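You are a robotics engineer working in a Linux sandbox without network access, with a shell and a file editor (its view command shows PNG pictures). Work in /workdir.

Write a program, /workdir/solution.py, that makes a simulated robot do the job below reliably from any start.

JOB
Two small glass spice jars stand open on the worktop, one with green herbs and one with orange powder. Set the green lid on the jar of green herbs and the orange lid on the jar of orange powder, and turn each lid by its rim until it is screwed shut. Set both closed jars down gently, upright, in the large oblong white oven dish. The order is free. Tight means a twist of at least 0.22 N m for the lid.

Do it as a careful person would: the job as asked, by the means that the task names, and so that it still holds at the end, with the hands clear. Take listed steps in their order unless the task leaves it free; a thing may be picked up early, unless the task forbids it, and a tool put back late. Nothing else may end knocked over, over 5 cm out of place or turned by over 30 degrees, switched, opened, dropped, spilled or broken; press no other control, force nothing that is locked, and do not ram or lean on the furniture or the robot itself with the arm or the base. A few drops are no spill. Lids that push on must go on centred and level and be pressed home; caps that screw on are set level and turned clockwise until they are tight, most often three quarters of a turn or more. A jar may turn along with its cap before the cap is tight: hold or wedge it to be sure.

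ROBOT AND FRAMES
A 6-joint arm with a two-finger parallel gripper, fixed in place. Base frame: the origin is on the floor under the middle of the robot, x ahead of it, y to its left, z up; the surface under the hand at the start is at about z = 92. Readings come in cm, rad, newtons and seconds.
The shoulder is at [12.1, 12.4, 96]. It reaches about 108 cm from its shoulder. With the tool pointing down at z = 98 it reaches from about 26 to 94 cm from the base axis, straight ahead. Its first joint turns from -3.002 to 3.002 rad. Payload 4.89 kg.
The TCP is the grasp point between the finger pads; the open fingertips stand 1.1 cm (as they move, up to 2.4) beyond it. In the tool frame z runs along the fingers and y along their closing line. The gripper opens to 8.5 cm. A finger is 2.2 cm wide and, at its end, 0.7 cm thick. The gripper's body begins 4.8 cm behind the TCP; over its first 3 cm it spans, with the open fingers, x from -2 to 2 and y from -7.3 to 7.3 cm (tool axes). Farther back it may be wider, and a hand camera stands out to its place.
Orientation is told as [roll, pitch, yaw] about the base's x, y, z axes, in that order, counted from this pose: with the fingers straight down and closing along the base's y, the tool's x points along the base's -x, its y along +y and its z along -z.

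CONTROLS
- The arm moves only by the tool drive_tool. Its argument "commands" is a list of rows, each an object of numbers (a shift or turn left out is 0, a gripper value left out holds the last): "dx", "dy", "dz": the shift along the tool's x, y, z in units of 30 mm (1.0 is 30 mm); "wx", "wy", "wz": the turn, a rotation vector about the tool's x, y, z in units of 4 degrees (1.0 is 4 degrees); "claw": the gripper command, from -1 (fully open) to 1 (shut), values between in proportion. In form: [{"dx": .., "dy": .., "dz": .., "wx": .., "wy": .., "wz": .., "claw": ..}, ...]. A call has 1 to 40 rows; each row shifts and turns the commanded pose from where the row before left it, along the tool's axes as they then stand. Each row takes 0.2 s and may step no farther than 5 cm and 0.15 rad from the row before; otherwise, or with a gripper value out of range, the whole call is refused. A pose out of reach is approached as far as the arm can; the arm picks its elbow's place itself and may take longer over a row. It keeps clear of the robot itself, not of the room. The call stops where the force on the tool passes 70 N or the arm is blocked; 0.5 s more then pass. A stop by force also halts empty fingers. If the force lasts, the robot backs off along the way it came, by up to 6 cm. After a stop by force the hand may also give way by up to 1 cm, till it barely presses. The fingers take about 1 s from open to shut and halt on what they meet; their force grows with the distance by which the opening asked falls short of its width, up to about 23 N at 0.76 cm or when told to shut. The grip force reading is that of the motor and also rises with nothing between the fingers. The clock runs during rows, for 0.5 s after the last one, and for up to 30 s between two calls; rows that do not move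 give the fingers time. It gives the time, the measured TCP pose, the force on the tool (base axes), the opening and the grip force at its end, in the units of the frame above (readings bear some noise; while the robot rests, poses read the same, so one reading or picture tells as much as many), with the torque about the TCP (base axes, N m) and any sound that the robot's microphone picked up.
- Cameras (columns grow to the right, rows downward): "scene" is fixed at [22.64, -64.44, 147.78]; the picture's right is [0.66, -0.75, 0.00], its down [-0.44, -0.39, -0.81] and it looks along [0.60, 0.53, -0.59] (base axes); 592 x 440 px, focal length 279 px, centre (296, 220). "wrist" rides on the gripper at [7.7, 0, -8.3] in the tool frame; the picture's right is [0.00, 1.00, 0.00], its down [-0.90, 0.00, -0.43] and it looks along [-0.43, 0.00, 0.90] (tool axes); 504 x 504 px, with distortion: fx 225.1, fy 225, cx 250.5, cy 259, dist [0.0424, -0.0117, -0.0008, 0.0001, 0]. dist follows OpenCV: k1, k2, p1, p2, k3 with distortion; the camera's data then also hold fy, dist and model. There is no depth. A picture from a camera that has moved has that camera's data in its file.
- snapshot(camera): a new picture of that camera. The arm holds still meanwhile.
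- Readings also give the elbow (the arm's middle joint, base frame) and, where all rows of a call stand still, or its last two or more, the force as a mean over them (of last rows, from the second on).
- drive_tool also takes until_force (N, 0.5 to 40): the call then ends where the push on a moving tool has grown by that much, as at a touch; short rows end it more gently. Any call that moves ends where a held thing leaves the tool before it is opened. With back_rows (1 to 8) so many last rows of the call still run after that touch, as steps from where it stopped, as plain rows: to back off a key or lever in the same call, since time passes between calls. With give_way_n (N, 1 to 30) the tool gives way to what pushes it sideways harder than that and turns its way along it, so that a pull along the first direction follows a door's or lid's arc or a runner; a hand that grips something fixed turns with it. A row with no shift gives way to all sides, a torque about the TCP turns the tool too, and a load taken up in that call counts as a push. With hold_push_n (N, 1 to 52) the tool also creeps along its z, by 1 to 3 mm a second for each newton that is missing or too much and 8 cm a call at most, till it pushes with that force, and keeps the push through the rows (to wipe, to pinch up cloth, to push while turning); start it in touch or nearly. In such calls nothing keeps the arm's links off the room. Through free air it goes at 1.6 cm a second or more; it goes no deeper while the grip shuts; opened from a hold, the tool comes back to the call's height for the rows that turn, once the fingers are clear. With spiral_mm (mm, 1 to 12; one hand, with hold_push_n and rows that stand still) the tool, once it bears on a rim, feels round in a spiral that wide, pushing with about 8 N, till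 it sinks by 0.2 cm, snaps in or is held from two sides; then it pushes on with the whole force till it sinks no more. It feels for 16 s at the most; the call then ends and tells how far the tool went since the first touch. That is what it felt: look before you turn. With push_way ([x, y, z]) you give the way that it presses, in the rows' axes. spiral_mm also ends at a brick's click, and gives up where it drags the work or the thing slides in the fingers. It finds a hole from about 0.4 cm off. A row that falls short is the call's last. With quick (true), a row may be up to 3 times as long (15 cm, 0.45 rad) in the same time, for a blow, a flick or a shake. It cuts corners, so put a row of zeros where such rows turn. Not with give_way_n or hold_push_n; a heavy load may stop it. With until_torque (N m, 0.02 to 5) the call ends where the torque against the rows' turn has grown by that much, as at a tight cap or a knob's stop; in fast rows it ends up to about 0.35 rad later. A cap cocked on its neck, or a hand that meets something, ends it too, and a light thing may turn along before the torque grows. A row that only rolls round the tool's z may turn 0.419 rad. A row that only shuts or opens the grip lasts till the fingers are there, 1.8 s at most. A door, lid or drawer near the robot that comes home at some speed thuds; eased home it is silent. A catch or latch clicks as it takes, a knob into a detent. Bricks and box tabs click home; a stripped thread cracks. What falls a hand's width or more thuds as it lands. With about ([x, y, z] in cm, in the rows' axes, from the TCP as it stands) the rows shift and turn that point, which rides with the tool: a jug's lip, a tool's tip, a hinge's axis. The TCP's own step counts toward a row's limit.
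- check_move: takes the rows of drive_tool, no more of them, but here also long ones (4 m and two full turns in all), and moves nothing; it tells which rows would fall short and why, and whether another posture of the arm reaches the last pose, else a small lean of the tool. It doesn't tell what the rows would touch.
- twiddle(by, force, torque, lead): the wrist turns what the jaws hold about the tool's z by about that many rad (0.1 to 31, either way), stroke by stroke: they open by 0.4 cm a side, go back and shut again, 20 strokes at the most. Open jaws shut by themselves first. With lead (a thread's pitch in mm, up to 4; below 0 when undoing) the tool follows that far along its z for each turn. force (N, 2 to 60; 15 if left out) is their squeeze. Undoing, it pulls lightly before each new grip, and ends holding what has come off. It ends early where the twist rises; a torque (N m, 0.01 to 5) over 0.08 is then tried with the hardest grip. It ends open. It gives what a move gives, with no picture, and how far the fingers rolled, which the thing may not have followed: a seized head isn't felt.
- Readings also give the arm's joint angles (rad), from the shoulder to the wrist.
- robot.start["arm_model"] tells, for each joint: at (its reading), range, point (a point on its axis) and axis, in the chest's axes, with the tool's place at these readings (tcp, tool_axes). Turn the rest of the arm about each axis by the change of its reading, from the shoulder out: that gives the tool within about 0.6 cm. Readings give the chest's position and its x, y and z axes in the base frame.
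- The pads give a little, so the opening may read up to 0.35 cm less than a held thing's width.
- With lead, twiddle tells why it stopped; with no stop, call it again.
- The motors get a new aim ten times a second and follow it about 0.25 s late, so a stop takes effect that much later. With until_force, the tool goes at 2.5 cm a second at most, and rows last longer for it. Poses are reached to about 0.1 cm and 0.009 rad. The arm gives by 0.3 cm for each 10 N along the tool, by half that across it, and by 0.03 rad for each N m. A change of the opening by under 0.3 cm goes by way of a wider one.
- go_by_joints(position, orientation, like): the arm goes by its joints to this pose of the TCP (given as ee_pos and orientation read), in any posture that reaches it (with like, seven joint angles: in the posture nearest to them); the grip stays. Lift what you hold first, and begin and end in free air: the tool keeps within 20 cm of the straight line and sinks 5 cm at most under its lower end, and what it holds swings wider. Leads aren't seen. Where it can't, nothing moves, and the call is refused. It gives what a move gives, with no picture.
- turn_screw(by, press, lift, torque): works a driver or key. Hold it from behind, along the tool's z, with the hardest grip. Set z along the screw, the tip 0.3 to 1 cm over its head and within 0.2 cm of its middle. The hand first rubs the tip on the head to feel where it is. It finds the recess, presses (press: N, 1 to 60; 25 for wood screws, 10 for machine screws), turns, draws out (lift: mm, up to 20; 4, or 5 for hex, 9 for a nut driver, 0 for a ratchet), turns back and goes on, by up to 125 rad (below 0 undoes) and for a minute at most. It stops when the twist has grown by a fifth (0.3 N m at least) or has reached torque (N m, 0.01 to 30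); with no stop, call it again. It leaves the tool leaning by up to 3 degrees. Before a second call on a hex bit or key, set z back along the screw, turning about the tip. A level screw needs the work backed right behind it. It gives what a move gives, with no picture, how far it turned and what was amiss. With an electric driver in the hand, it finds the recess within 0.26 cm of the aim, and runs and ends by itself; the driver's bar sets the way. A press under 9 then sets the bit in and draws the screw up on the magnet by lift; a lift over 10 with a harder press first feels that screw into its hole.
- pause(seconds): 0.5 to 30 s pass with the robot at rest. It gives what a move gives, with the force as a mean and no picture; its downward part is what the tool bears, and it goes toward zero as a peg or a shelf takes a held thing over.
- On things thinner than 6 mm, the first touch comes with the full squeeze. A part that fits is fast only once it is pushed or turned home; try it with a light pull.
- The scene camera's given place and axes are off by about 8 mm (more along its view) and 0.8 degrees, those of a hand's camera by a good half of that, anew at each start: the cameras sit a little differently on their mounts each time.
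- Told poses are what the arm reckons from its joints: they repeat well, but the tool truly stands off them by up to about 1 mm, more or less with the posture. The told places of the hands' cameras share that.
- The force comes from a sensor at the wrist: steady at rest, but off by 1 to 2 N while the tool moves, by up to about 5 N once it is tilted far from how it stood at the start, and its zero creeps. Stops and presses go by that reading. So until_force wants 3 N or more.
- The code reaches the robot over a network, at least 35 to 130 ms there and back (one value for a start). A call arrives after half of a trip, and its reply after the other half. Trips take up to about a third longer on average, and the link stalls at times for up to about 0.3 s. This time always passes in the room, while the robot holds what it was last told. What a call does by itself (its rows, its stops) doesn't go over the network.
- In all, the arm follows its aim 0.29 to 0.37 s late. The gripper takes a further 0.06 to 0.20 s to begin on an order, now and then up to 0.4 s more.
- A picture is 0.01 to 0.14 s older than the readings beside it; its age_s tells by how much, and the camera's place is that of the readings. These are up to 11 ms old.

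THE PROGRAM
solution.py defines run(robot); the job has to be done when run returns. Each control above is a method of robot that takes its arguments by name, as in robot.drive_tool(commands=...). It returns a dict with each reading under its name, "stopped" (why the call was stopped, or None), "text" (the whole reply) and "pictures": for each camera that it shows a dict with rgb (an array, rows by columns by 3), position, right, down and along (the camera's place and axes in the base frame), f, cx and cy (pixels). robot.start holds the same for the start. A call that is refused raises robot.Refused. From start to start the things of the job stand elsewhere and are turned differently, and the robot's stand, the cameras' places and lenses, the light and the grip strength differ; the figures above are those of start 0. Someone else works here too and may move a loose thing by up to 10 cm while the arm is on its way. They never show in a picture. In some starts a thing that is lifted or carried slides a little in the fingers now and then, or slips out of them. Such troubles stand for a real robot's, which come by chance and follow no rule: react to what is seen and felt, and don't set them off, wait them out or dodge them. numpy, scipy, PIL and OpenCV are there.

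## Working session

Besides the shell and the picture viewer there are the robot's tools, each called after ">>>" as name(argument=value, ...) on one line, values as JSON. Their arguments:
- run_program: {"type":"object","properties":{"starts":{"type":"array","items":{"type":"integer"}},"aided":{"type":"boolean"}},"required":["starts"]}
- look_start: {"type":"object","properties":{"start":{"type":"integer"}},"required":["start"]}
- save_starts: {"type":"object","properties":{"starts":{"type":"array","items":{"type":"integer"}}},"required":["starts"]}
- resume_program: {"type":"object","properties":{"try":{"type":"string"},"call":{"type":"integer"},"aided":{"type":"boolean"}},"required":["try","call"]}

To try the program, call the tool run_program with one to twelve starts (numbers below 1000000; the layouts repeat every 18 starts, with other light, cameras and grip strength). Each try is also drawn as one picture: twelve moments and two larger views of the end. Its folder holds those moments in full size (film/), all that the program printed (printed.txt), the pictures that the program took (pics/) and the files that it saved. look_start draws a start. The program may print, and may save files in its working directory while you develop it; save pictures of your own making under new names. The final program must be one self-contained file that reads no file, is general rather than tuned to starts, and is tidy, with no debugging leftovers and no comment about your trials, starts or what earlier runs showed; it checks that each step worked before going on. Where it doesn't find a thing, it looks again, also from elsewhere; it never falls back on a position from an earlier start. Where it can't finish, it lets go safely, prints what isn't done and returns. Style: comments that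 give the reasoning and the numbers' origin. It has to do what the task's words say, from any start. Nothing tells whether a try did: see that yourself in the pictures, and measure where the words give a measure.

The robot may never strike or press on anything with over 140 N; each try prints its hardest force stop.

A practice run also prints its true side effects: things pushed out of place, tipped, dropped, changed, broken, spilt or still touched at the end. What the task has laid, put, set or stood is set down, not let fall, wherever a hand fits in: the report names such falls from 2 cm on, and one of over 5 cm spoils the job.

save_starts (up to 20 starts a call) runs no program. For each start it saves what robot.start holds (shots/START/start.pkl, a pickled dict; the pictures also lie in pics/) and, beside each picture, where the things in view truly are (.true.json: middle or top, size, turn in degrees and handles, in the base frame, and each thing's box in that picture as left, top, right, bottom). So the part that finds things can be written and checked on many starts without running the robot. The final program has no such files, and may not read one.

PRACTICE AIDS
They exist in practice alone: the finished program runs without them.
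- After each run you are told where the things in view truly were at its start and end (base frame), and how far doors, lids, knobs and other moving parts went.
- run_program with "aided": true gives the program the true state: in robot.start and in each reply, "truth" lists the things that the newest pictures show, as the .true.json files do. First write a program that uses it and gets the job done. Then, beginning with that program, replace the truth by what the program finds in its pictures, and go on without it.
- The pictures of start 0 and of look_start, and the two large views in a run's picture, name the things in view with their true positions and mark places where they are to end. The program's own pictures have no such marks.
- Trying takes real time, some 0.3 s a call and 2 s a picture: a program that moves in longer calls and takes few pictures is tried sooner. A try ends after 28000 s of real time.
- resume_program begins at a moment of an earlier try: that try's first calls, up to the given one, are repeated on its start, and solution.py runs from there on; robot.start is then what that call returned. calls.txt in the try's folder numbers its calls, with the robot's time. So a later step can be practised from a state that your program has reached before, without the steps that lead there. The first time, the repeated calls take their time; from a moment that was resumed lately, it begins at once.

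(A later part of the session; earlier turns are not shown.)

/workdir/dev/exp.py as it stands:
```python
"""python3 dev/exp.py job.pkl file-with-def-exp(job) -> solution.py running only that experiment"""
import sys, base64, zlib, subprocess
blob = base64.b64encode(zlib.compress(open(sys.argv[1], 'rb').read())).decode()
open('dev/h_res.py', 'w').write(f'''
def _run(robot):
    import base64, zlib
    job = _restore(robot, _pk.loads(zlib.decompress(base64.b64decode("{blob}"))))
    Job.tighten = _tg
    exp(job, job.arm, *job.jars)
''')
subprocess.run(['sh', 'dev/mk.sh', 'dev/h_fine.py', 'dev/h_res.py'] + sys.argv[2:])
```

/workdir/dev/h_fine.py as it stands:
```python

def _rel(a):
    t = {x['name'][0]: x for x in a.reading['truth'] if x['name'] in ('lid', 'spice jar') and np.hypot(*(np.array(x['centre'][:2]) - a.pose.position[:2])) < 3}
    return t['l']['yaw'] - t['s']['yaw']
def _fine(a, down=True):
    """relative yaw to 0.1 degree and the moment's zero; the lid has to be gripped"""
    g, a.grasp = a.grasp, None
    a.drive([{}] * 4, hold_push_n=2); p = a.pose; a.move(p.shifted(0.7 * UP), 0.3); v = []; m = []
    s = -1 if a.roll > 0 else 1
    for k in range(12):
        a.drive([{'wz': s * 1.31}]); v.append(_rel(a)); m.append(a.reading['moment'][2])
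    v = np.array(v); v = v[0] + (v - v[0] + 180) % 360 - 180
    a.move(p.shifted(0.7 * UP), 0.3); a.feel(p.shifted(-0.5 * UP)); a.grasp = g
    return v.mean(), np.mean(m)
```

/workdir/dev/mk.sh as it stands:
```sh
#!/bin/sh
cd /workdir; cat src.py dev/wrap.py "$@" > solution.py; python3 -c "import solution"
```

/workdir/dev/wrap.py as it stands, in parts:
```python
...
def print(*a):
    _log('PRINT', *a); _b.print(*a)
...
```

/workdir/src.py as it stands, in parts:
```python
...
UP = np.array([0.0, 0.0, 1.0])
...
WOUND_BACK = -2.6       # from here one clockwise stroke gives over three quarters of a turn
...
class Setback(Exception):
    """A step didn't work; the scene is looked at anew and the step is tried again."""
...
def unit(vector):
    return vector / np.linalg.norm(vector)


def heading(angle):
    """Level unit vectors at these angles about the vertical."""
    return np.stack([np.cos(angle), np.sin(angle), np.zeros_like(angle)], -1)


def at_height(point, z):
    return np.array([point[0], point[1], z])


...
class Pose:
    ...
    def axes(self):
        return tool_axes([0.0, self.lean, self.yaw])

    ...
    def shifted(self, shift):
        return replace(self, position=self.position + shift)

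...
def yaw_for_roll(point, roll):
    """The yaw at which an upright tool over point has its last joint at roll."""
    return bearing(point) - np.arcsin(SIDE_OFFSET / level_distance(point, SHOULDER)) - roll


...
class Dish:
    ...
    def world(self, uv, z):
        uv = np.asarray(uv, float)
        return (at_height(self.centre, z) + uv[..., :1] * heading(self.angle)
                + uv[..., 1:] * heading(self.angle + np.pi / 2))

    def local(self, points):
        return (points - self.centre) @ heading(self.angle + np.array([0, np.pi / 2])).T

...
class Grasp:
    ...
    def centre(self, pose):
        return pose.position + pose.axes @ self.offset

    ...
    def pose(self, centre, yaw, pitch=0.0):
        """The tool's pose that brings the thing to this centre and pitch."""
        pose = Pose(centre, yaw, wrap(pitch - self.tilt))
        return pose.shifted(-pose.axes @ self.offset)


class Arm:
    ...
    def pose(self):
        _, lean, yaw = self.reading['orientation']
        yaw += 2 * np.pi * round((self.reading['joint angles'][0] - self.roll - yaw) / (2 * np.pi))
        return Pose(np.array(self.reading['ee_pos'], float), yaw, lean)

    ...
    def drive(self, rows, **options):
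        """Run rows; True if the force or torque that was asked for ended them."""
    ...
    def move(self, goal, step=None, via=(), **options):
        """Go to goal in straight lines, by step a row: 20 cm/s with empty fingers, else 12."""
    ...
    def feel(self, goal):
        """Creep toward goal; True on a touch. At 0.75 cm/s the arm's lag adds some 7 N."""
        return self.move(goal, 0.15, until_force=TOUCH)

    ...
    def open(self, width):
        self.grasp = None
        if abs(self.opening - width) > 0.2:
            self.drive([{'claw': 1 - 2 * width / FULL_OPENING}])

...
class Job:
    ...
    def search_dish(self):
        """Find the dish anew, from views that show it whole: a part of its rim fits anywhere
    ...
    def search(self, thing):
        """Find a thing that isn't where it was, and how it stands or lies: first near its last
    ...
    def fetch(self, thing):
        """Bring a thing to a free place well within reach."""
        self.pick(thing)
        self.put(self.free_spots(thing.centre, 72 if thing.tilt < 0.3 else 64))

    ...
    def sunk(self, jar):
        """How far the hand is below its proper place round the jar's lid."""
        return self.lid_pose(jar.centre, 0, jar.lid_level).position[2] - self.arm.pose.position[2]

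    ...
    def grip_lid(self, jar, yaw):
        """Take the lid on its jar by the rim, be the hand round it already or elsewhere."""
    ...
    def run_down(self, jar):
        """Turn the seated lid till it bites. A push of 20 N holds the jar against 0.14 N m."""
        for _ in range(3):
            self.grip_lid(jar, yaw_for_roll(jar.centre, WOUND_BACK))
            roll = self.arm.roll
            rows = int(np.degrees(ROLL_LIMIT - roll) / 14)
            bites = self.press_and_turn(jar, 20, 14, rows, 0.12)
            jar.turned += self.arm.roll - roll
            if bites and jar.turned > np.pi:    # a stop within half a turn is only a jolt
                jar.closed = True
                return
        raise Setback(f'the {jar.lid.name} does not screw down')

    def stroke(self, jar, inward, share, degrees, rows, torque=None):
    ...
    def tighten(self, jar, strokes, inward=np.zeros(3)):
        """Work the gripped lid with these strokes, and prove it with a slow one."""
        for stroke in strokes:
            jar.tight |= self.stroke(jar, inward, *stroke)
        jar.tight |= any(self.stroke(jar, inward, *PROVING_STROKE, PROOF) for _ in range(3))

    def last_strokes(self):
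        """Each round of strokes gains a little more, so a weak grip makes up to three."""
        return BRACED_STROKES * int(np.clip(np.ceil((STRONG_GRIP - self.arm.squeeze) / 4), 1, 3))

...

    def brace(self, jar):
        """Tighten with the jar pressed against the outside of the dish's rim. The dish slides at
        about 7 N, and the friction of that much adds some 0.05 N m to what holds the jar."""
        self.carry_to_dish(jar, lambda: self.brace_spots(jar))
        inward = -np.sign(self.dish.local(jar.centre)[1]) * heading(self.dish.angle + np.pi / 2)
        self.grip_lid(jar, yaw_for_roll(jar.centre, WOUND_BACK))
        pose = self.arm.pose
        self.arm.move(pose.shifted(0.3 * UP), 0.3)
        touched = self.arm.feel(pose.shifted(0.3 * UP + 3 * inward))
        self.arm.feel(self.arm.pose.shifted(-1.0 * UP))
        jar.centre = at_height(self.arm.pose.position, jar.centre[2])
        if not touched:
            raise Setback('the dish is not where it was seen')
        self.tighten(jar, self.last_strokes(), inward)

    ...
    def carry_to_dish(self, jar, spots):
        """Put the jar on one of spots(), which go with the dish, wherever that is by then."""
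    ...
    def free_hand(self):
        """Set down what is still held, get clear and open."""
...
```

```bash
cd /workdir && ls runs | sed 's/_start.*//' | sort -u | tr '\n' ' '; echo; ls runs/*/solution.py | wc -l; for d in $(ls -d runs/0[0-2]*_* ); do if [ -s $d/printed.txt ]; then echo "== $d $(wc -l < $d/printed.txt) $(head -c 260 $d/printed.txt | tr '\n' '|')"; fi; done | cut -c1-300 | head -50
```

```text
002 003 004 005 006 007 008 009 010 011 012 013 014 015 016 017 018 019 020 021 022 023 024 025 026 027 028 029 030 031 032 033 034 035 036 037 038 039 040 041 042 043 044 045 046 047 048 049 050 051 052 053 054 055 056 057 058 059 060 061 062 063 064 065 066 067 068 069 070 071 072 
183
== runs/002_start1 56 [{'name': 'spice jar', 'centre': [88.3, -22.8, 97.0], 'size': [4.3, 4.3, 10.0], 'yaw': 125.0, 'tilt': 0, 'foot_top_z': [92.0, 102.0]}, {'name': 'spice jar', 'centre': [61.7, -10.9, 97.0], 'size': [4.3, 4.3, 10.0], 'yaw': 20.0, 'tilt': 0, 'foot_top_z': [92.0, 1
== runs/003_start1 40 start t 31.5 p [61.66, -10.87, 104.33] o [0.0, -0.002, 0.005] F [-0.1, 0.3, 1.3] M [-0.03, -0.01, 0.01] op 3.88 34.8 j6 -0.436 stop |      [{'name': 'spice jar', 'centre': [61.6, -10.9, 97.0], 'yaw': 20.0, 'tilt': 0}, {'name': 'lid', 'centre': [61.6, -10.9, 10
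== runs/004_start1 34 start t 41.4 p [61.68, -10.87, 104.09] o [0.002, -0.002, -1.034] F [0.2, 0.3, 8.3] M [-0.04, -0.02, 0.04] op 3.88 35.4 j6 0.602 stop |      [('spi', [61.7, -10.9, 97.0], 153.0, 0), ('lid', [61.7, -10.9, 101.5], -109.0, 0)] rel 98.0|drive t 42.6 p [61.68, -10.8
== runs/005_start0 58 survey 1.9 [62.07, -7.97, 124.04] [0.0, 0.002, 0.0] F [0.0, 0.6, 0.6] Mz -0.01 op 8.51 0.0 j6 -0.38  []|survey 4.1 [61.98, -25.05, 123.96] [0.004, 0.002, -0.803] F [-0.2, 0.0, -0.8] Mz 0.0 op 8.51 0.0 j6 0.161  []|survey 6.3 [61.96, -13.93, 127.96] [-0.007, -0
== runs/005_start2 24 survey 1.5 [62.05, -7.97, 123.99] [-0.002, 0.0, 0.0] F [-0.6, 0.4, -0.1] Mz -0.01 op 8.52 0.0 j6 -0.38  []|survey 3.6 [61.96, -25.08, 123.97] [0.0, 0.0, -0.803] F [-0.3, 0.0, -0.4] Mz -0.01 op 8.52 0.2 j6 0.161  []|   !!MOVED measuring jug [94.9, -29.6, 98.3] 
== runs/005_start3 22 survey 1.9 [62.07, -8.04, 124.0] [-0.002, 0.002, 0.003] F [-0.1, 0.3, 0.6] Mz -0.01 op 8.51 0.2 j6 -0.382  []|survey 4.3 [61.93, -24.96, 123.95] [0.003, 0.002, -0.803] F [0.0, -0.1, 0.0] Mz 0.01 op 8.51 0.0 j6 0.161  []|survey 6.5 [61.96, -13.98, 128.07] [-0.0
== runs/005_start4 23 survey 3.3 [62.02, -8.1, 123.99] [0.002, -0.002, 0.0] F [0.1, 0.0, -0.2] Mz 0.0 op 8.53 0.1 j6 -0.384  []|survey 5.7 [61.99, -25.01, 123.96] [-0.002, 0.002, -0.799] F [-0.1, 0.5, -0.3] Mz 0.0 op 8.53 0.0 j6 0.159  []|   !!MOVED measuring jug [94.9, -29.6, 98.3
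== runs/005_start5 42 survey 2.3 [62.0, -7.93, 123.96] [-0.003, 0.0, 0.0] F [-0.3, 0.3, -0.2] Mz 0.0 op 8.53 0.0 j6 -0.379  []|survey 4.4 [61.93, -25.14, 124.0] [0.003, 0.0, -0.806] F [-0.1, -0.5, -0.3] Mz -0.01 op 8.53 0.0 j6 0.162  []|survey 6.6 [62.0, -13.95, 128.0] [0.0, 0.002,
== runs/005_start6 22 survey 3.7 [62.05, -7.98, 124.0] [0.002, 0.002, 0.0] F [1.0, -0.2, -0.1] Mz 0.03 op 8.53 0.1 j6 -0.38  []|survey 5.9 [61.99, -25.01, 124.12] [0.003, -0.003, -0.797] F [0.1, 0.4, 0.2] Mz 0.01 op 8.53 0.1 j6 0.155  []|survey 8.0 [62.02, -13.92, 127.92] [-0.005, 
== runs/005_start7 74 survey 2.5 [61.99, -8.07, 123.97] [0.002, 0.0, 0.002] F [0.3, 0.3, 0.1] Mz -0.01 op 8.51 0.0 j6 -0.386  []|survey 4.7 [61.95, -24.98, 124.04] [0.002, 0.002, -0.798] F [0.3, 0.5, -0.4] Mz -0.02 op 8.51 0.0 j6 0.157  []|survey 6.9 [62.07, -13.96, 127.9] [-0.007,
== runs/005_start8 60 survey 1.9 [62.04, -7.98, 124.04] [-0.002, 0.0, 0.002] F [-0.1, 0.0, 0.0] Mz 0.0 op 8.52 0.0 j6 -0.38  []|survey 4.1 [61.91, -25.04, 123.88] [0.003, -0.002, -0.803] F [0.5, 0.6, 0.5] Mz 0.0 op 8.52 0.2 j6 0.161  []|survey 6.2 [62.02, -14.02, 128.1] [0.005, 0.0
== runs/014_start36 11 Giving up on the jar of orange powder: the jar of orange powder was not found.|Trying again: the fingers closed to 4.2 cm, not 3.9.|Trying again: the fingers closed to 4.3 cm, not 3.9.|Trying again: something was in the way.|Trying again: the arm was stopped: 
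== runs/015_start36 2 The jar of orange powder is done.|The jar of green herbs is done.|
== runs/016_start36 1 probe 1.9/125.0/0.13 3.2/125.0/0.09 4.6/124.0/0.12 6.0/124.0/0.10 7.4/124.0/0.11 8.7/123.0/0.15 10.1/123.0/0.12 11.6/122.0/0.10 13.0/123.0/0.15 14.5/122.0/0.15 16.0/122.0/0.10 17.2/122.0/0.10 18.7/122.0/0.10 20.1/122.0/0.11 21.3/122.0/0.11 22.8/121.0/0.11|
== runs/017_start36 8 0.12 True m0 0.00 roll 0.4 (130.0, -168.0)|0.16 True m0 -0.01 roll 2.0 (130.0, -170.0)|0.2 True m0 -0.03 roll 11.6 (131.0, 178.0)|0.22 False m0 -0.05 roll 14.7 (129.0, 167.0)|0.24 False m0 0.05 roll 15.9 (129.0, 153.0)|0.28 False m0 0.07 roll 16.0 (129.0, 139.
== runs/018_start36 8 [11.24  7.22] (252, 1)|(252, 1)| (253, 1) F [ 7.1  1.  23. ] Mz 0.16 z 103.83 op 3.91| (254, 3) F [ 5.7 -0.8 24.7] Mz 0.16 z 103.8 op 3.97| (254, 5) F [ 6.5 -0.6 22.9] Mz 0.24 z 103.76 op 4.0| (255, 7) F [ 5.8 -0.5 22. ] Mz 0.11 z 103.73 op 4.03| (255, 8) F [ 
== runs/019_start36 5 (252, 1)| (254, 0) F [ 6.5  5.  25.4] Mz 0.14 z 103.51 op 3.91| (254, 1) F [ 8.6  4.8 26.4] Mz 0.16 z 103.51 op 3.91| (254, 2) F [10.2  3.  25.9] Mz 0.09 z 103.52 op 3.91| (254, 2) F [ 8.5  3.2 25.7] Mz 0.14 z 103.54 op 3.91|
== runs/020_start36 6 (253, 0)| (256, 0) F [ 3.4  1.2 26. ] Mz 0.2 z 103.19 op 3.91| (257, 0) F [ 4.   0.7 23.3] Mz 0.24 z 103.15 op 3.91| (257, 0) F [ 5.5  1.3 24.6] Mz 0.23 z 103.13 op 3.91| (257, 0) F [ 1.8  1.4 25.1] Mz 0.24 z 103.08 op 3.91| (257, 0) F [ 1.4  0.5 25.1] Mz 0.17
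== runs/021_start36 5 (252, 0)| (256, 0) F [ 1.6  2.5 23.9] Mz 0.18 z 103.13 op 3.88| (256, 1) F [ 1.7  0.8 24. ] Mz 0.14 z 103.1 op 3.88| (256, 0) F [ 3.   2.1 24.2] Mz 0.25 z 103.08 op 3.88|FINE 256.33 Mz0 0.0|
== runs/022_start36 5 (252, 0)| (259, 0) F [ 4.3  1.2 27.4] Mz 0.25 z 103.07 op 3.88| (259, 0) F [ 3.2  2.5 29.4] Mz 0.21 z 102.99 op 3.88| (259, 0) F [ 2.9  2.7 29.3] Mz 0.18 z 102.91 op 3.88|FINE 258.75 Mz0 -0.04|
== runs/023_start36 4  (258, 0) F [ 0.6 -1.4 24.2] Mz 0.18 z 102.95 op 3.88| (258, 0) F [ 0.4 -1.  24.4] Mz 0.2 z 102.78 op 3.88| (258, 0) F [ 0.5 -0.8 24.8] Mz 0.17 z 102.47 op 3.88|FINE 258.0 Mz0 0.0|
== runs/024_start36 10 pushed 22 21.5 103.17 23x3 (258, 0) F [-1.  -1.6 23.2] Mz 0.19 z 103.12 op 3.88|pushed 24 22.4 103.2 23x3 (257, 0) F [-1.  -0.3 21.2] Mz 0.17 z 103.09 op 3.88|pushed 26 25.1 103.2 23x3 (258, 0) F [-1.3 -0.2 23.4] Mz 0.17 z 103.1 op 3.88|pushed 28 27.0 103.13 2
== runs/025_start36 9 pushed 28 27.2 103.15 3x6 (254, 0) F [ 0.7 -1.1 28.8] Mz 0.18 z 103.15 op 3.88|pushed 28 26.2 102.97 6x5 (254, 0) F [ 0.  -0.9 26.1] Mz 0.18 z 102.96 op 3.88|pushed 28 27.0 103.2 10x4 (254, 0) F [ 0.  -0.6 26.6] Mz 0.18 z 103.16 op 3.91|pushed 28 26.6 103.17 1
== runs/026_start36 14 22 5 0 from 252 to (252, 0) Mz 0.12 dt 5.3 turn 115 z 102.84|22 5 0 from 234 to (251, 0) Mz 0.17 dt 5.4 turn 114 z 103.12|22 14 0 from 224 to (254, 0) Mz 0.13 dt 2.3 turn 112 z 103.16|22 14 0 from 254 to (254, 0) Mz 0.16 dt 2.4 turn 112 z 103.04|22 14 0.1 from
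== runs/027_start36 4 (183, 1) None 196.00886171425464 [1.6, 0.7, 12.0] [75.06, -2.27, 103.2]| (255, 0) F [-0.2 -0.8 26.5] Mz 0.2 z 102.95 op 3.88|2.662|FINE 254.75 Mz0 0.0|
== runs/028_start36 4 (198, 1) None 209.7598487973944 [0.1, 0.7, 11.6] [75.0, -2.29, 103.15]| (253, 0) F [ 0.1 -0.3 25.8] Mz 0.18 z 102.94 op 3.88|2.492|FINE 253.42 Mz0 0.0|
== runs/029_start36 4 (171, 0) None 182.08598729257562 [-0.8, 0.3, 12.8] [75.07, -2.24, 103.17]| (253, 0) F [-0.3 -1.7 25.2] Mz 0.22 z 102.94 op 3.88|2.286|FINE 253.67 Mz0 -0.01|
```

```bash
cd /workdir && cat dev/e1.py dev/e2.py | cut -c1-220; ls runs/072_start200/job_*; grep -n -E "STATE|PRINT|> brace|> carry" runs/072_start200/log.txt | cut -c1-80; grep -l "DISH_FLOOR" dev/x*.py dev/e*.py dev/t*.py; head -c 1500 runs/004_start1/printed.txt | cut -c1-200; grep -n -i "dish" runs/00[2-9]*/solution.py | cut -c1-150 | head
```

```text
def exp(job, a, O, G):
    ref, _ = _fine(a); print('ref', ref)
    def fine(tag):
        x, _ = _fine(a); O.centre = at_height(a.pose.position, O.centre[2]); print(tag, round((ref - x) % 360, 1), end=' | ') if 0 else print(tag, round((ref - x) % 360, 1))
    O.turned = 0; O.centre = at_height(a.pose.position, O.centre[2])
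    job.run_down(O)
    for k in range(4):
        for s in BRISK_STROKES: job.stroke(O, *s)
        job.grip_lid(O, yaw_for_roll(O.centre, -1.8)); fine('unbraced')
    job.free_hand()

def exp(job, a, O, G):
    ref = 120.0
    def fine(tag):
        x, _ = _fine(a); O.centre = at_height(a.pose.position, O.centre[2]); print(tag, round((ref - x) % 360, 1))
    O.centre = at_height(a.pose.position, O.centre[2])
    for k in range(4):
        try:
            job.free_hand(); job.set_upright(O)
            job.brace(O)
        except Setback as s:
            print(s); continue
        job.grip_lid(O, yaw_for_roll(O.centre, -1.8))
        inward = -np.sign(job.dish.local(O.centre)[1]) * heading(job.dish.angle + np.pi / 2)
        a.move(a.pose.shifted(0.3 * UP - 1.0 * inward))
        fine('braced')
    job.free_hand()
runs/072_start200/job_118.pkl
runs/072_start200/job_21.pkl
runs/072_start200/job_256.pkl
runs/072_start200/job_309.pkl
runs/072_start200/job_407.pkl
runs/072_start200/job_545.pkl
runs/072_start200/job_586.pkl
runs/072_start200/job_595.pkl
26: STATE 21
156: PRINT [o 256 False G22]
157: STATE 118
162: > brace <jar of orange powder [57.2 -5.9 97.2] ax[0. 0. 1.]>
163:  > carry_to_dish <jar of orange powder [57.2 -5.9 97.2] ax[0. 0. 1.]> <func
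334:  PRINT [o 260 True G22]
335: STATE 256
353: > carry_to_dish <jar of orange powder [ 64.05 -37.68  97.2 ] ax[0. 0. 1.]> 
416: STATE 309
547: PRINT [g 261 False G22]
548: STATE 407
553: > brace <jar of green herbs [ 84.71 -17.1   97.2 ] ax[0. 0. 1.]>
554:  > carry_to_dish <jar of green herbs [ 84.71 -17.1   97.2 ] ax[0. 0. 1.]> <
727:  PRINT [g 262 True G22]
728: STATE 545
746: > carry_to_dish <jar of green herbs [ 63.09 -37.09  97.2 ] ax[0. 0. 1.]> <b
796: STATE 586
817: STATE 595
819: PRINT The jar of orange powder is done.
820: PRINT The jar of green herbs is done.
start t 41.4 p [61.68, -10.87, 104.09] o [0.002, -0.002, -1.034] F [0.2, 0.3, 8.3] M [-0.04, -0.02, 0.04] op 3.88 35.4 j6 0.602 stop 
      [('spi', [61.7, -10.9, 97.0], 153.0, 0), ('lid', [61.7, -10.9, 101.5], -109.0, 0)] rel 98.0
drive t 42.6 p [61.68, -10.87, 104.08] o [0.002, -0.004, -1.037] F [-0.9, 0.8, 19.2] M [0.01, 0.11, 0.0] op 3.88 35.2 j6 0.606 stop 
      [('spi', [61.7, -10.9, 97.0], 153.0, 0), ('lid', [61.7, -10.9, 101.5], -109.0, 0)] rel 98.0
drive t 44.0 p [61.7, -10.87, 104.06] o [0.002, -0.002, -1.351] F [-1.1, 1.0, 19.0] M [0.03, 0.11, 0.03] op 3.88 35.4 j6 0.92 stop 
      [('spi', [61.7, -10.9, 97.0], 153.0, 0), ('lid', [61.7, -10.9, 101.5], -127.0, 0)] rel 80.0
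      >> [] []
drive t 45.4 p [61.71, -10.88, 104.04] o [0.004, 0.0, -1.667] F [-0.7, 1.3, 19.1] M [0.0, 0.15, 0.05] op 3.88 35.6 j6 1.236 stop 
      [('spi', [61.7, -10.9, 97.0], 153.0, 0), ('lid', [61.7, -10.9, 101.5], -145.0, 0)] rel 62.0
      >> [] []
drive t 46.6 p [61.71, -10.88, 104.04] o [0.004, 0.0, -1.668] F [-1.7, 1.2, 29.7] M [0.09, 0.24, 0.01] op 3.88 35.7 j6 1.237 stop 
      [('spi', [61.7, -10.9, 97.0], 153.0, 0), ('lid', [61.7, -10.9, 101.5], -145.0, 0)] rel 62.0
drive t 48.0 p [61.72, -10.9, 104.02] o [0.003, 0.002, -1.979] F [-1.5, 1.3, 29.7] M [0.13, 0.31, 0.12] op 3.88 35.7 j6 1.546 stop 
      [('spi', [61.7, -10.9, 97.0], 152.0, 0), ('lid', [61.7, -10.9, 101.5], -163.0, 0)] rel 45.0
      >> [] []
drive t 49.4 p [61.73, -10.96, 104.03] o [0.005, 0.002, -2.287] F [0.3, -0.
runs/005_start0/solution.py:16:        out=[(t['name'][0],*t['centre'],t['yaw'],t['tilt']) for t in l.get('truth',[]) if t['name']!='oven dish' and np
runs/005_start0/solution.py:106:    d=np.array(get('oven dish',j)['centre'])
runs/005_start2/solution.py:16:        out=[(t['name'][0],*t['centre'],t['yaw'],t['tilt']) for t in l.get('truth',[]) if t['name']!='oven dish' and np
runs/005_start2/solution.py:106:    d=np.array(get('oven dish',j)['centre'])
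runs/005_start3/solution.py:16:        out=[(t['name'][0],*t['centre'],t['yaw'],t['tilt']) for t in l.get('truth',[]) if t['name']!='oven dish' and np
runs/005_start3/solution.py:106:    d=np.array(get('oven dish',j)['centre'])
runs/005_start4/solution.py:16:        out=[(t['name'][0],*t['centre'],t['yaw'],t['tilt']) for t in l.get('truth',[]) if t['name']!='oven dish' and np
runs/005_start4/solution.py:106:    d=np.array(get('oven dish',j)['centre'])
runs/005_start5/solution.py:16:        out=[(t['name'][0],*t['centre'],t['yaw'],t['tilt']) for t in l.get('truth',[]) if t['name']!='oven dish' and np
runs/005_start5/solution.py:106:    d=np.array(get('oven dish',j)['centre'])
```

```bash
cd /workdir && cat > dev/e4.py <<'E'

def exp(job, a, O, G):
    def meas(tag, P, shove=np.zeros(3), n=8):
        job.grip_lid(O, yaw_for_roll(O.centre, -1.8))
        a.drive([{}] * 4, hold_push_n=P); out = []
        for k in range(n):
            dx, dy, _ = (a.pose.axes.T @ shove / 3 / 2).tolist()
            a.drive([{'wz': 1.0, 'dx': dx, 'dy': dy}] * 2, hold_push_n=P)
            F = a.reading['ft_force']; out.append((a.twist, F[2], np.hypot(*F[:2])))
        O.centre = at_height(a.pose.position, O.centre[2]); o = np.array(out)
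        t = [t['tilt'] for t in a.reading['truth'] if t['name'] == 'spice jar' and np.hypot(*(np.array(t['centre'][:2]) - a.pose.position[:2])) < 3]
        print(tag, P, 'Mz', o[:, 0].round(2), 'mean', o[2:].mean(0).round(3), 'ratio', (o[2:, 0].mean() / o[2:, 1].mean()).round(4), 'sunk', round(job.sunk(O), 2), t, job.dish.local(O.centre))
    O.centre = at_height(a.pose.position, O.centre[2])
    job.free_hand(); job.search_dish(); job.fetch(O)
    meas('table', 20); meas('table', 24)
    job.free_hand(); job.carry_to_dish(O, job.dish_spots)
    meas('floor', 20); meas('floor', 24)
    for tag, uv in (('wall', (0, 1)), ('corner', (1, 0))):
        w = job.dish.world(uv, 0) - job.dish.world((0, 0), 0)
        job.grip_lid(O, yaw_for_roll(O.centre, -1.8)); p = a.pose
        a.move(p.shifted(0.2 * UP), 0.3); print(a.feel(p.shifted(0.2 * UP + 10 * w * (1 if tag == 'wall' else 2)))); a.feel(a.pose.shifted(-1 * UP))
        O.centre = at_height(a.pose.position, O.centre[2])
        if tag == 'corner': w = unit(w + job.dish.world((0, 1), 0) - job.dish.world((0, 0), 0))
        meas(tag, 24, 0.04 * w); meas(tag, 24, 0.08 * w)
    job.free_hand()
E
python3 dev/exp.py runs/072_start200/job_256.pkl dev/e4.py
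```

```text
(no output)
```

>>> resume_program(try="072_start200", call=256, aided=true)

```text
start 200: the program crashed; ended at 489 s after 45 calls; force stops 0; side effects: spice jar is still touched; picture: runs/073_start200/film.png
truly, at the start (base frame, cm): spice jar middle [84.5, -17.0, 97.0], turned 89.0 degrees; spice jar middle [56.4, -5.4, 97.0], turned -127.0 degrees; oven dish middle [52.1, -35.4, 95.0], turned -93.0 degrees; lid middle [65.0, 9.9, 92.9], turned -45.0 degrees
truly, at the end (base frame, cm): spice jar middle [84.5, -17.0, 97.0], turned 89.0 degrees; spice jar middle [64.0, -37.8, 99.2], turned -179.0 degrees; oven dish middle [51.0, -35.0, 95.0], turned -92.0 degrees; lid middle [64.0, -37.8, 103.6], turned -88.0 degrees; sweet pepper tuna can lid middle [81.8, -57.1, 100.2], turned -51.0 degrees; ring-pull sweet pepper tuna can middle [81.8, -57.1, 98.4], turned -51.0 degrees; ring-pull hot pepper tuna can middle [81.9, -57.1, 94.1], turned -47.0 degrees; measuring jug middle [94.9, -29.6, 98.3], turned -51.0 degrees; unsalted corn tuna can lid middle [88.2, -61.3, 95.9], turned -49.0 degrees; ring-pull unsalted corn tuna can middle [88.2, -61.3, 94.1], turned -49.0 degrees; cutlery drawer middle [71.0, -13.8, 76.6], slid to 0.0 (shut 0.0, open 40.0); lid middle [81.3, -6.3, 92.9], turned -45.0 degrees; grey bowl middle [97.8, -51.1, 94.8], turned -45.0 degrees; white ramekin middle [86.3, -71.4, 93.8], turned -45.0 degrees
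truly, parts that move: cutlery drawer slides from 0 (shut) to 400 (open) mm: 0 at the start, 0 to 0 on the way, 0 at the end; sweet pepper tuna can ring pull turns from 0 (shut) to 95 (open) degrees: -0 at the start, -0 to -0 on the way, -0 at the end
Traceback (most recent call last):
  File "solution.py", line 1545, in run
    try: _run(_Robot(robot))
         ~~~~^^^^^^^^^^^^^^^
  File "solution.py", line 1599, in _run
    exp(job, job.arm, *job.jars)
    ~~~^^^^^^^^^^^^^^^^^^^^^^^^^
  File "solution.py", line 1613, in exp
    job.free_hand(); job.search_dish(); job.fetch(O)
                                        ~~~~~~~~~^^^
  File "solution.py", line 1510, in g
    try: r = f(*a, **k)
             ~^^^^^^^^^
  File "solution.py", line 1127, in fetch
    self.pick(thing)
    ~~~~~~~~~^^^^^^^
  File "solution.py", line 1510, in g
    try: r = f(*a, **k)
             ~^^^^^^^^^
  File "solution.py", line 1074, in pick
    self.arm.mistrust()
    ~~~~~~~~~~~~~~~~~^^
  File "solution.py", line 636, in mistrust
    raise Setback(f'the {self.grasp.thing.name} has slid in the fingers')
<run_path>.Setback: the jar of orange powder has slid in the fingers
```

```bash
cd /workdir && tail -8 runs/073_start200/log.txt | head -3 | cut -c1-200; grep -E "^ *#4[345] " runs/073_start200/log.txt | cut -c1-200; python3 - <<'E'
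s=open('src.py').read()
def rep(a,b):
    global s
    assert s.count(a)==1,a
    s=s.replace(a,b)
rep('''    def brace(self, jar):
''','''    def nudge(self, jar, shift):
        """Move a closed jar by its lid, just over the worktop; True if it met something."""
        self.grip_lid(jar, yaw_for_roll(jar.centre, WOUND_BACK))
        lifted = self.arm.pose.shifted(0.3 * UP)
        self.arm.move(lifted, 0.3)
        touched = self.arm.feel(lifted.shifted(shift))
        self.arm.feel(self.arm.pose.shifted(-1.0 * UP))
        jar.centre = at_height(self.arm.pose.position, jar.centre[2])
        return touched

    def brace(self, jar):
''')
rep('''        self.grip_lid(jar, yaw_for_roll(jar.centre, WOUND_BACK))
        pose = self.arm.pose
        self.arm.move(pose.shifted(0.3 * UP), 0.3)
        touched = self.arm.feel(pose.shifted(0.3 * UP + 3 * inward))
        self.arm.feel(self.arm.pose.shifted(-1.0 * UP))
        jar.centre = at_height(self.arm.pose.position, jar.centre[2])
        if not touched:
            raise Setback('the dish is not where it was seen')
        self.tighten(jar, self.last_strokes(), inward)
''','''        if not self.nudge(jar, 3 * inward):
            raise Setback('the dish is not where it was seen')
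        self.tighten(jar, self.last_strokes(), inward)
        self.nudge(jar, -inward)    # rubbing on the rim, it could not be weighed when it is lifted
''')
open('src.py','w').write(s)
e=open('dev/e4.py').read()
e=e.replace("job.free_hand(); job.search_dish(); job.fetch(O)","job.nudge(O, 1.5 * np.sign(job.dish.local(O.centre)[1]) * heading(job.dish.angle + np.pi / 2))").replace("job.free_hand(); job.carry","job.free_hand(); job.search_dish(); job.carry")
open('dev/e4.py','w').write(e)
E
python3 dev/exp.py runs/072_start200/job_256.pkl dev/e4.py
```

```text
             ~^^^^^^^^^
  File "solution.py", line 1074, in pick
    self.arm.mistrust()
     #43 1 t 486.6 64.16 -37.83 101.55 o 0.0 -0.003 3.112 F 5.0 -1.5 -2.9 M 0.0 -0.18 0.01 op 4.28 21.8 j6 2.402  s 64.0 -37.8 99.5 -179.0 1 l 64.0 -37.9 103.9 -88.0 1
     #44 2 t 487.7 64.16 -37.75 101.27 o 0.002 0.002 3.112 F 5.1 -1.1 0.5 M 0.06 -0.1 0.01 op 4.28 22.0 j6 2.4  s 64.0 -37.8 99.2 -179.0 1 l 64.0 -37.8 103.6 -88.0 1
     #45 4 t 489.2 64.16 -37.74 101.26 o 0.002 0.002 3.112 F 5.1 -1.1 0.1 M 0.07 -0.12 0.0 op 4.28 21.6 j6 2.4  s 64.0 -37.8 99.2 -179.0 1 l 64.0 -37.8 103.6 -88.0 1
```

>>> resume_program(try="072_start200", call=256, aided=true)

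```text
start 200: the program crashed; ended at 719 s after 183 calls; force stops 0; side effects: spice jar is still touched; spice jar/cap is still touched; picture: runs/074_start200/film.png
truly, at the start (base frame, cm): spice jar middle [84.5, -17.0, 97.0], turned 89.0 degrees; spice jar middle [56.4, -5.4, 97.0], turned -127.0 degrees; oven dish middle [52.1, -35.4, 95.0], turned -93.0 degrees; lid middle [65.0, 9.9, 92.9], turned -45.0 degrees
truly, at the end (base frame, cm): spice jar middle [84.5, -17.0, 97.0], turned 89.0 degrees; spice jar middle [43.4, -24.3, 97.8], turned 51.0 degrees; oven dish middle [51.0, -35.0, 95.0], turned -92.0 degrees; lid middle [43.0, -23.6, 102.2], turned 143.0 degrees; cutlery drawer middle [71.0, -13.8, 76.6], slid to 0.0 (shut 0.0, open 40.0); lid middle [81.3, -6.3, 92.9], turned -45.0 degrees
truly, parts that move: cutlery drawer slides from 0 (shut) to 400 (open) mm: 0 at the start, 0 to 0 on the way, 0 at the end; sweet pepper tuna can ring pull turns from 0 (shut) to 95 (open) degrees: -0 at the start, -0 to -0 on the way, -0 at the end
table 20 Mz [0.11 0.14 0.1  0.08 0.12 0.12 0.12 0.12] mean [ 0.11 19.95  1.15] ratio 0.0053 sunk 0.08 [0] [ -1.63 -13.66]
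table 24 Mz [0.11 0.16 0.15 0.11 0.14 0.19 0.13 0.14] mean [ 0.14 23.65  0.89] ratio 0.0061 sunk 0.36 [0] [ -1.71 -13.69]
floor 20 Mz [0.07 0.09 0.13 0.1  0.12 0.12 0.1  0.11] mean [ 0.11 19.88  1.4 ] ratio 0.0056 sunk -0.01 [0] [-5.25 -0.11]
floor 24 Mz [0.12 0.12 0.13 0.12 0.12 0.13 0.15 0.12] mean [ 0.13 23.22  0.74] ratio 0.0057 sunk 0.14 [0] [-5.23 -0.11]
True
wall 24 Mz [0.14 0.1  0.1  0.14 0.18 0.17 0.17 0.21] mean [ 0.16 23.25  4.13] ratio 0.007 sunk 0.03 [2] [-5.23  7.84]
wall 24 Mz [0.13 0.12 0.12 0.18 0.13 0.14 0.13 0.09] mean [ 0.13 22.35  5.45] ratio 0.0057 sunk 0.77 [7] [-5.39  8.45]
True
corner 24 Mz [0.09 0.08 0.06 0.15 0.12 0.2  0.06 0.11] mean [ 0.12 22.18  5.46] ratio 0.0054 sunk 0.23 [7] [11.26  8.48]
corner 24 Mz [0.09 0.14 0.13 0.12 0.11 0.15 0.12 0.1 ] mean [ 0.12 20.87  2.8 ] ratio 0.0056 sunk 0.71 [14] [11.57  8.74]
Traceback (most recent call last):
  File "solution.py", line 1550, in run
    try: _run(_Robot(robot))
         ~~~~^^^^^^^^^^^^^^^
  File "solution.py", line 1604, in _run
    exp(job, job.arm, *job.jars)
    ~~~^^^^^^^^^^^^^^^^^^^^^^^^^
  File "solution.py", line 1629, in exp
    job.free_hand()
    ~~~~~~~~~~~~~^^
  File "solution.py", line 1575, in _free_hand
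    return _fh(self)
  File "solution.py", line 1382, in free_hand
    self.loosen(jar)
    ~~~~~~~~~~~^^^^^
  File "solution.py", line 1233, in loosen
    self.arm.drive([{}] * 4, hold_push_n=min(1.4 * self.arm.squeeze + 7, MAX_PUSH))
    ~~~~~~~~~~~~~~^^^^^^^^^^^^^^^^^^^^^^^^^^^^^^^^^^^^^^^^^^^^^^^^^^^^^^^^^^^^^^^^^
  File "solution.py", line 625, in drive
    raise Setback(f"the arm was stopped: {self.reading['stopped']}")
<run_path>.Setback: the arm was stopped: stopped in row 4: the held thing left the tool; the commanded pose is now the measured one
```

```bash
cd /workdir && cat > dev/sstat.py <<'E'
import re,glob,sys,collections,numpy as np
pat=re.compile(r'#(\d+) (\d+) hold_pu=(\S+) (until_t=\S+ )?t \S+ (\S+) (\S+) (\S+) o .* F (\S+) (\S+) (\S+) M (\S+) (\S+) (\S+) op (\S+) (\S+) j6 (\S+).* s (\S+) (\S+) \S+ (\S+) (\d+) l \S+ \S+ \S+ (\S+)')
S=collections.defaultdict(list); ends=[]
for f in sorted(glob.glob('runs/0*/log.txt')):
    if f[5:8]<sys.argv[1]: continue
    seq=[]; braced=False; pre=None
    for l in open(f):
        if '> brace' in l: braced=True
        m=pat.search(l)
        if m and float(m[3])>10:
            r=dict(n=int(m[2]),P=float(m[3]),z=float(m[7]),F=np.hypot(float(m[8]),float(m[9])),Fz=float(m[10]),M=float(m[13]),G=float(m[15]),xy=np.array([float(m[17]),float(m[18])]),rel=(float(m[19])-float(m[21]))%360,stop='STOP' in l,ut=bool(m[4]))
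            if r['n']==4: pre=r
            elif pre: r['pre']=pre; seq.append(r)
        k=re.search(r'PRINT \[(\w) (\d+) (\w+) G(\d+)',l)
        if k:
            if seq:
                off=int(k[2])-seq[-1]['rel']; G=int(k[4])
                if braced: ends.append((G,int(k[2]),k[3],f[5:-8]))
                for r in seq:
                    a0=(r['pre']['rel']+off)%360; a1=(r['rel']+off)%360
                    if G<27 and a0>252: S[braced,r['n'],round(r['P']/G*10)/10 if r['n']==2 else 0].append((a1-a0,np.linalg.norm(r['xy']-r['pre']['xy']),r['M'],r['F'],r['Fz']/G,r['z'],r['stop'],r['stop'] and r['z']>102.2))
            seq=[]; braced=False
print('braced rows share | n gain shift M Flat Fz/G z stop good')
for k in sorted(S): print(k,len(S[k]),np.mean(S[k],0).round(2))
print(sorted(e[:3] for e in ends))
E
python3 dev/sstat.py 057
```

```text
braced rows share | n gain shift M Flat Fz/G z stop good
(False, 2, 1.1) 2 [2.0000e+00 5.0000e-02 1.7000e-01 1.5700e+00 9.7000e-01 1.0294e+02
 0.0000e+00 0.0000e+00]
(False, 2, 1.2) 12 [1.3300e+00 9.0000e-02 1.7000e-01 1.1600e+00 1.0300e+00 1.0288e+02
 0.0000e+00 0.0000e+00]
(False, 2, 1.3) 36 [7.5000e-01 1.0000e-01 1.9000e-01 1.1700e+00 1.0800e+00 1.0271e+02
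 0.0000e+00 0.0000e+00]
(False, 2, 1.4) 40 [7.0000e-01 9.0000e-02 2.0000e-01 1.0900e+00 1.0900e+00 1.0252e+02
 0.0000e+00 0.0000e+00]
(False, 2, 1.5) 20 [6.500e-01 1.000e-01 2.100e-01 1.320e+00 1.140e+00 1.024e+02 0.000e+00
 0.000e+00]
(False, 2, 1.6) 2 [1.5000e+00 7.0000e-02 1.6000e-01 7.8000e-01 1.1000e+00 1.0233e+02
 0.0000e+00 0.0000e+00]
(False, 10, 0) 58 [-3.0000e-02  1.3000e-01  9.0000e-02  1.1000e+00  6.8000e-01  1.0215e+02
  4.8000e-01  2.2000e-01]
(True, 2, 1.2) 1 [  0.     0.2    0.2    0.76   1.08 102.93   0.     0.  ]
(True, 2, 1.3) 54 [  0.24   0.21   0.22   3.74   1.13 102.91   0.     0.  ]
(True, 2, 1.4) 87 [  0.16   0.19   0.22   3.48   1.17 102.66   0.     0.  ]
(True, 2, 1.5) 39 [  0.54   0.15   0.22   3.03   1.16 102.46   0.     0.  ]
(True, 2, 1.6) 1 [-1.0000e+00  1.0000e-01  1.6000e-01  9.2000e-01  9.1000e-01  1.0184e+02
  0.0000e+00  0.0000e+00]
(True, 8, 0) 60 [  0.42   0.26   0.22   3.3    1.2  102.3    0.     0.  ]
(True, 10, 0) 39 [-3.0000e-02  1.6000e-01  4.0000e-02  1.1300e+00  3.8000e-01  1.0242e+02
  7.4000e-01  5.1000e-01]
[(19, 258, 'False'), (20, 258, 'True'), (20, 259, 'False'), (20, 260, 'True'), (20, 260, 'True'), (21, 258, 'True'), (21, 259, 'True'), (21, 259, 'True'), (21, 260, 'True'), (22, 258, 'True'), (22, 260, 'True'), (22, 260, 'True'), (22, 262, 'True'), (23, 259, 'True'), (23, 261, 'True'), (24, 259, 'True'), (24, 263, 'True'), (25, 259, 'True'), (25, 260, 'True'), (25, 262, 'True'), (26, 260, 'True'), (26, 262, 'True'), (26, 263, 'True'), (26, 264, 'True'), (27, 259, 'True'), (27, 261, 'True'), (27, 261, 'True'), (27, 261, 'True'), (27, 261, 'True'), (27, 262, 'True'), (27, 262, 'True'), (27, 262, 'True'), (28, 259, 'True'), (28, 259, 'True'), (28, 261, 'True'), (28, 262, 'True'), (28, 262, 'True'), (28, 264, 'True'), (29,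 262, 'True'), (30, 261, 'True'), (30, 261, 'True'), (30, 264, 'True')]
```

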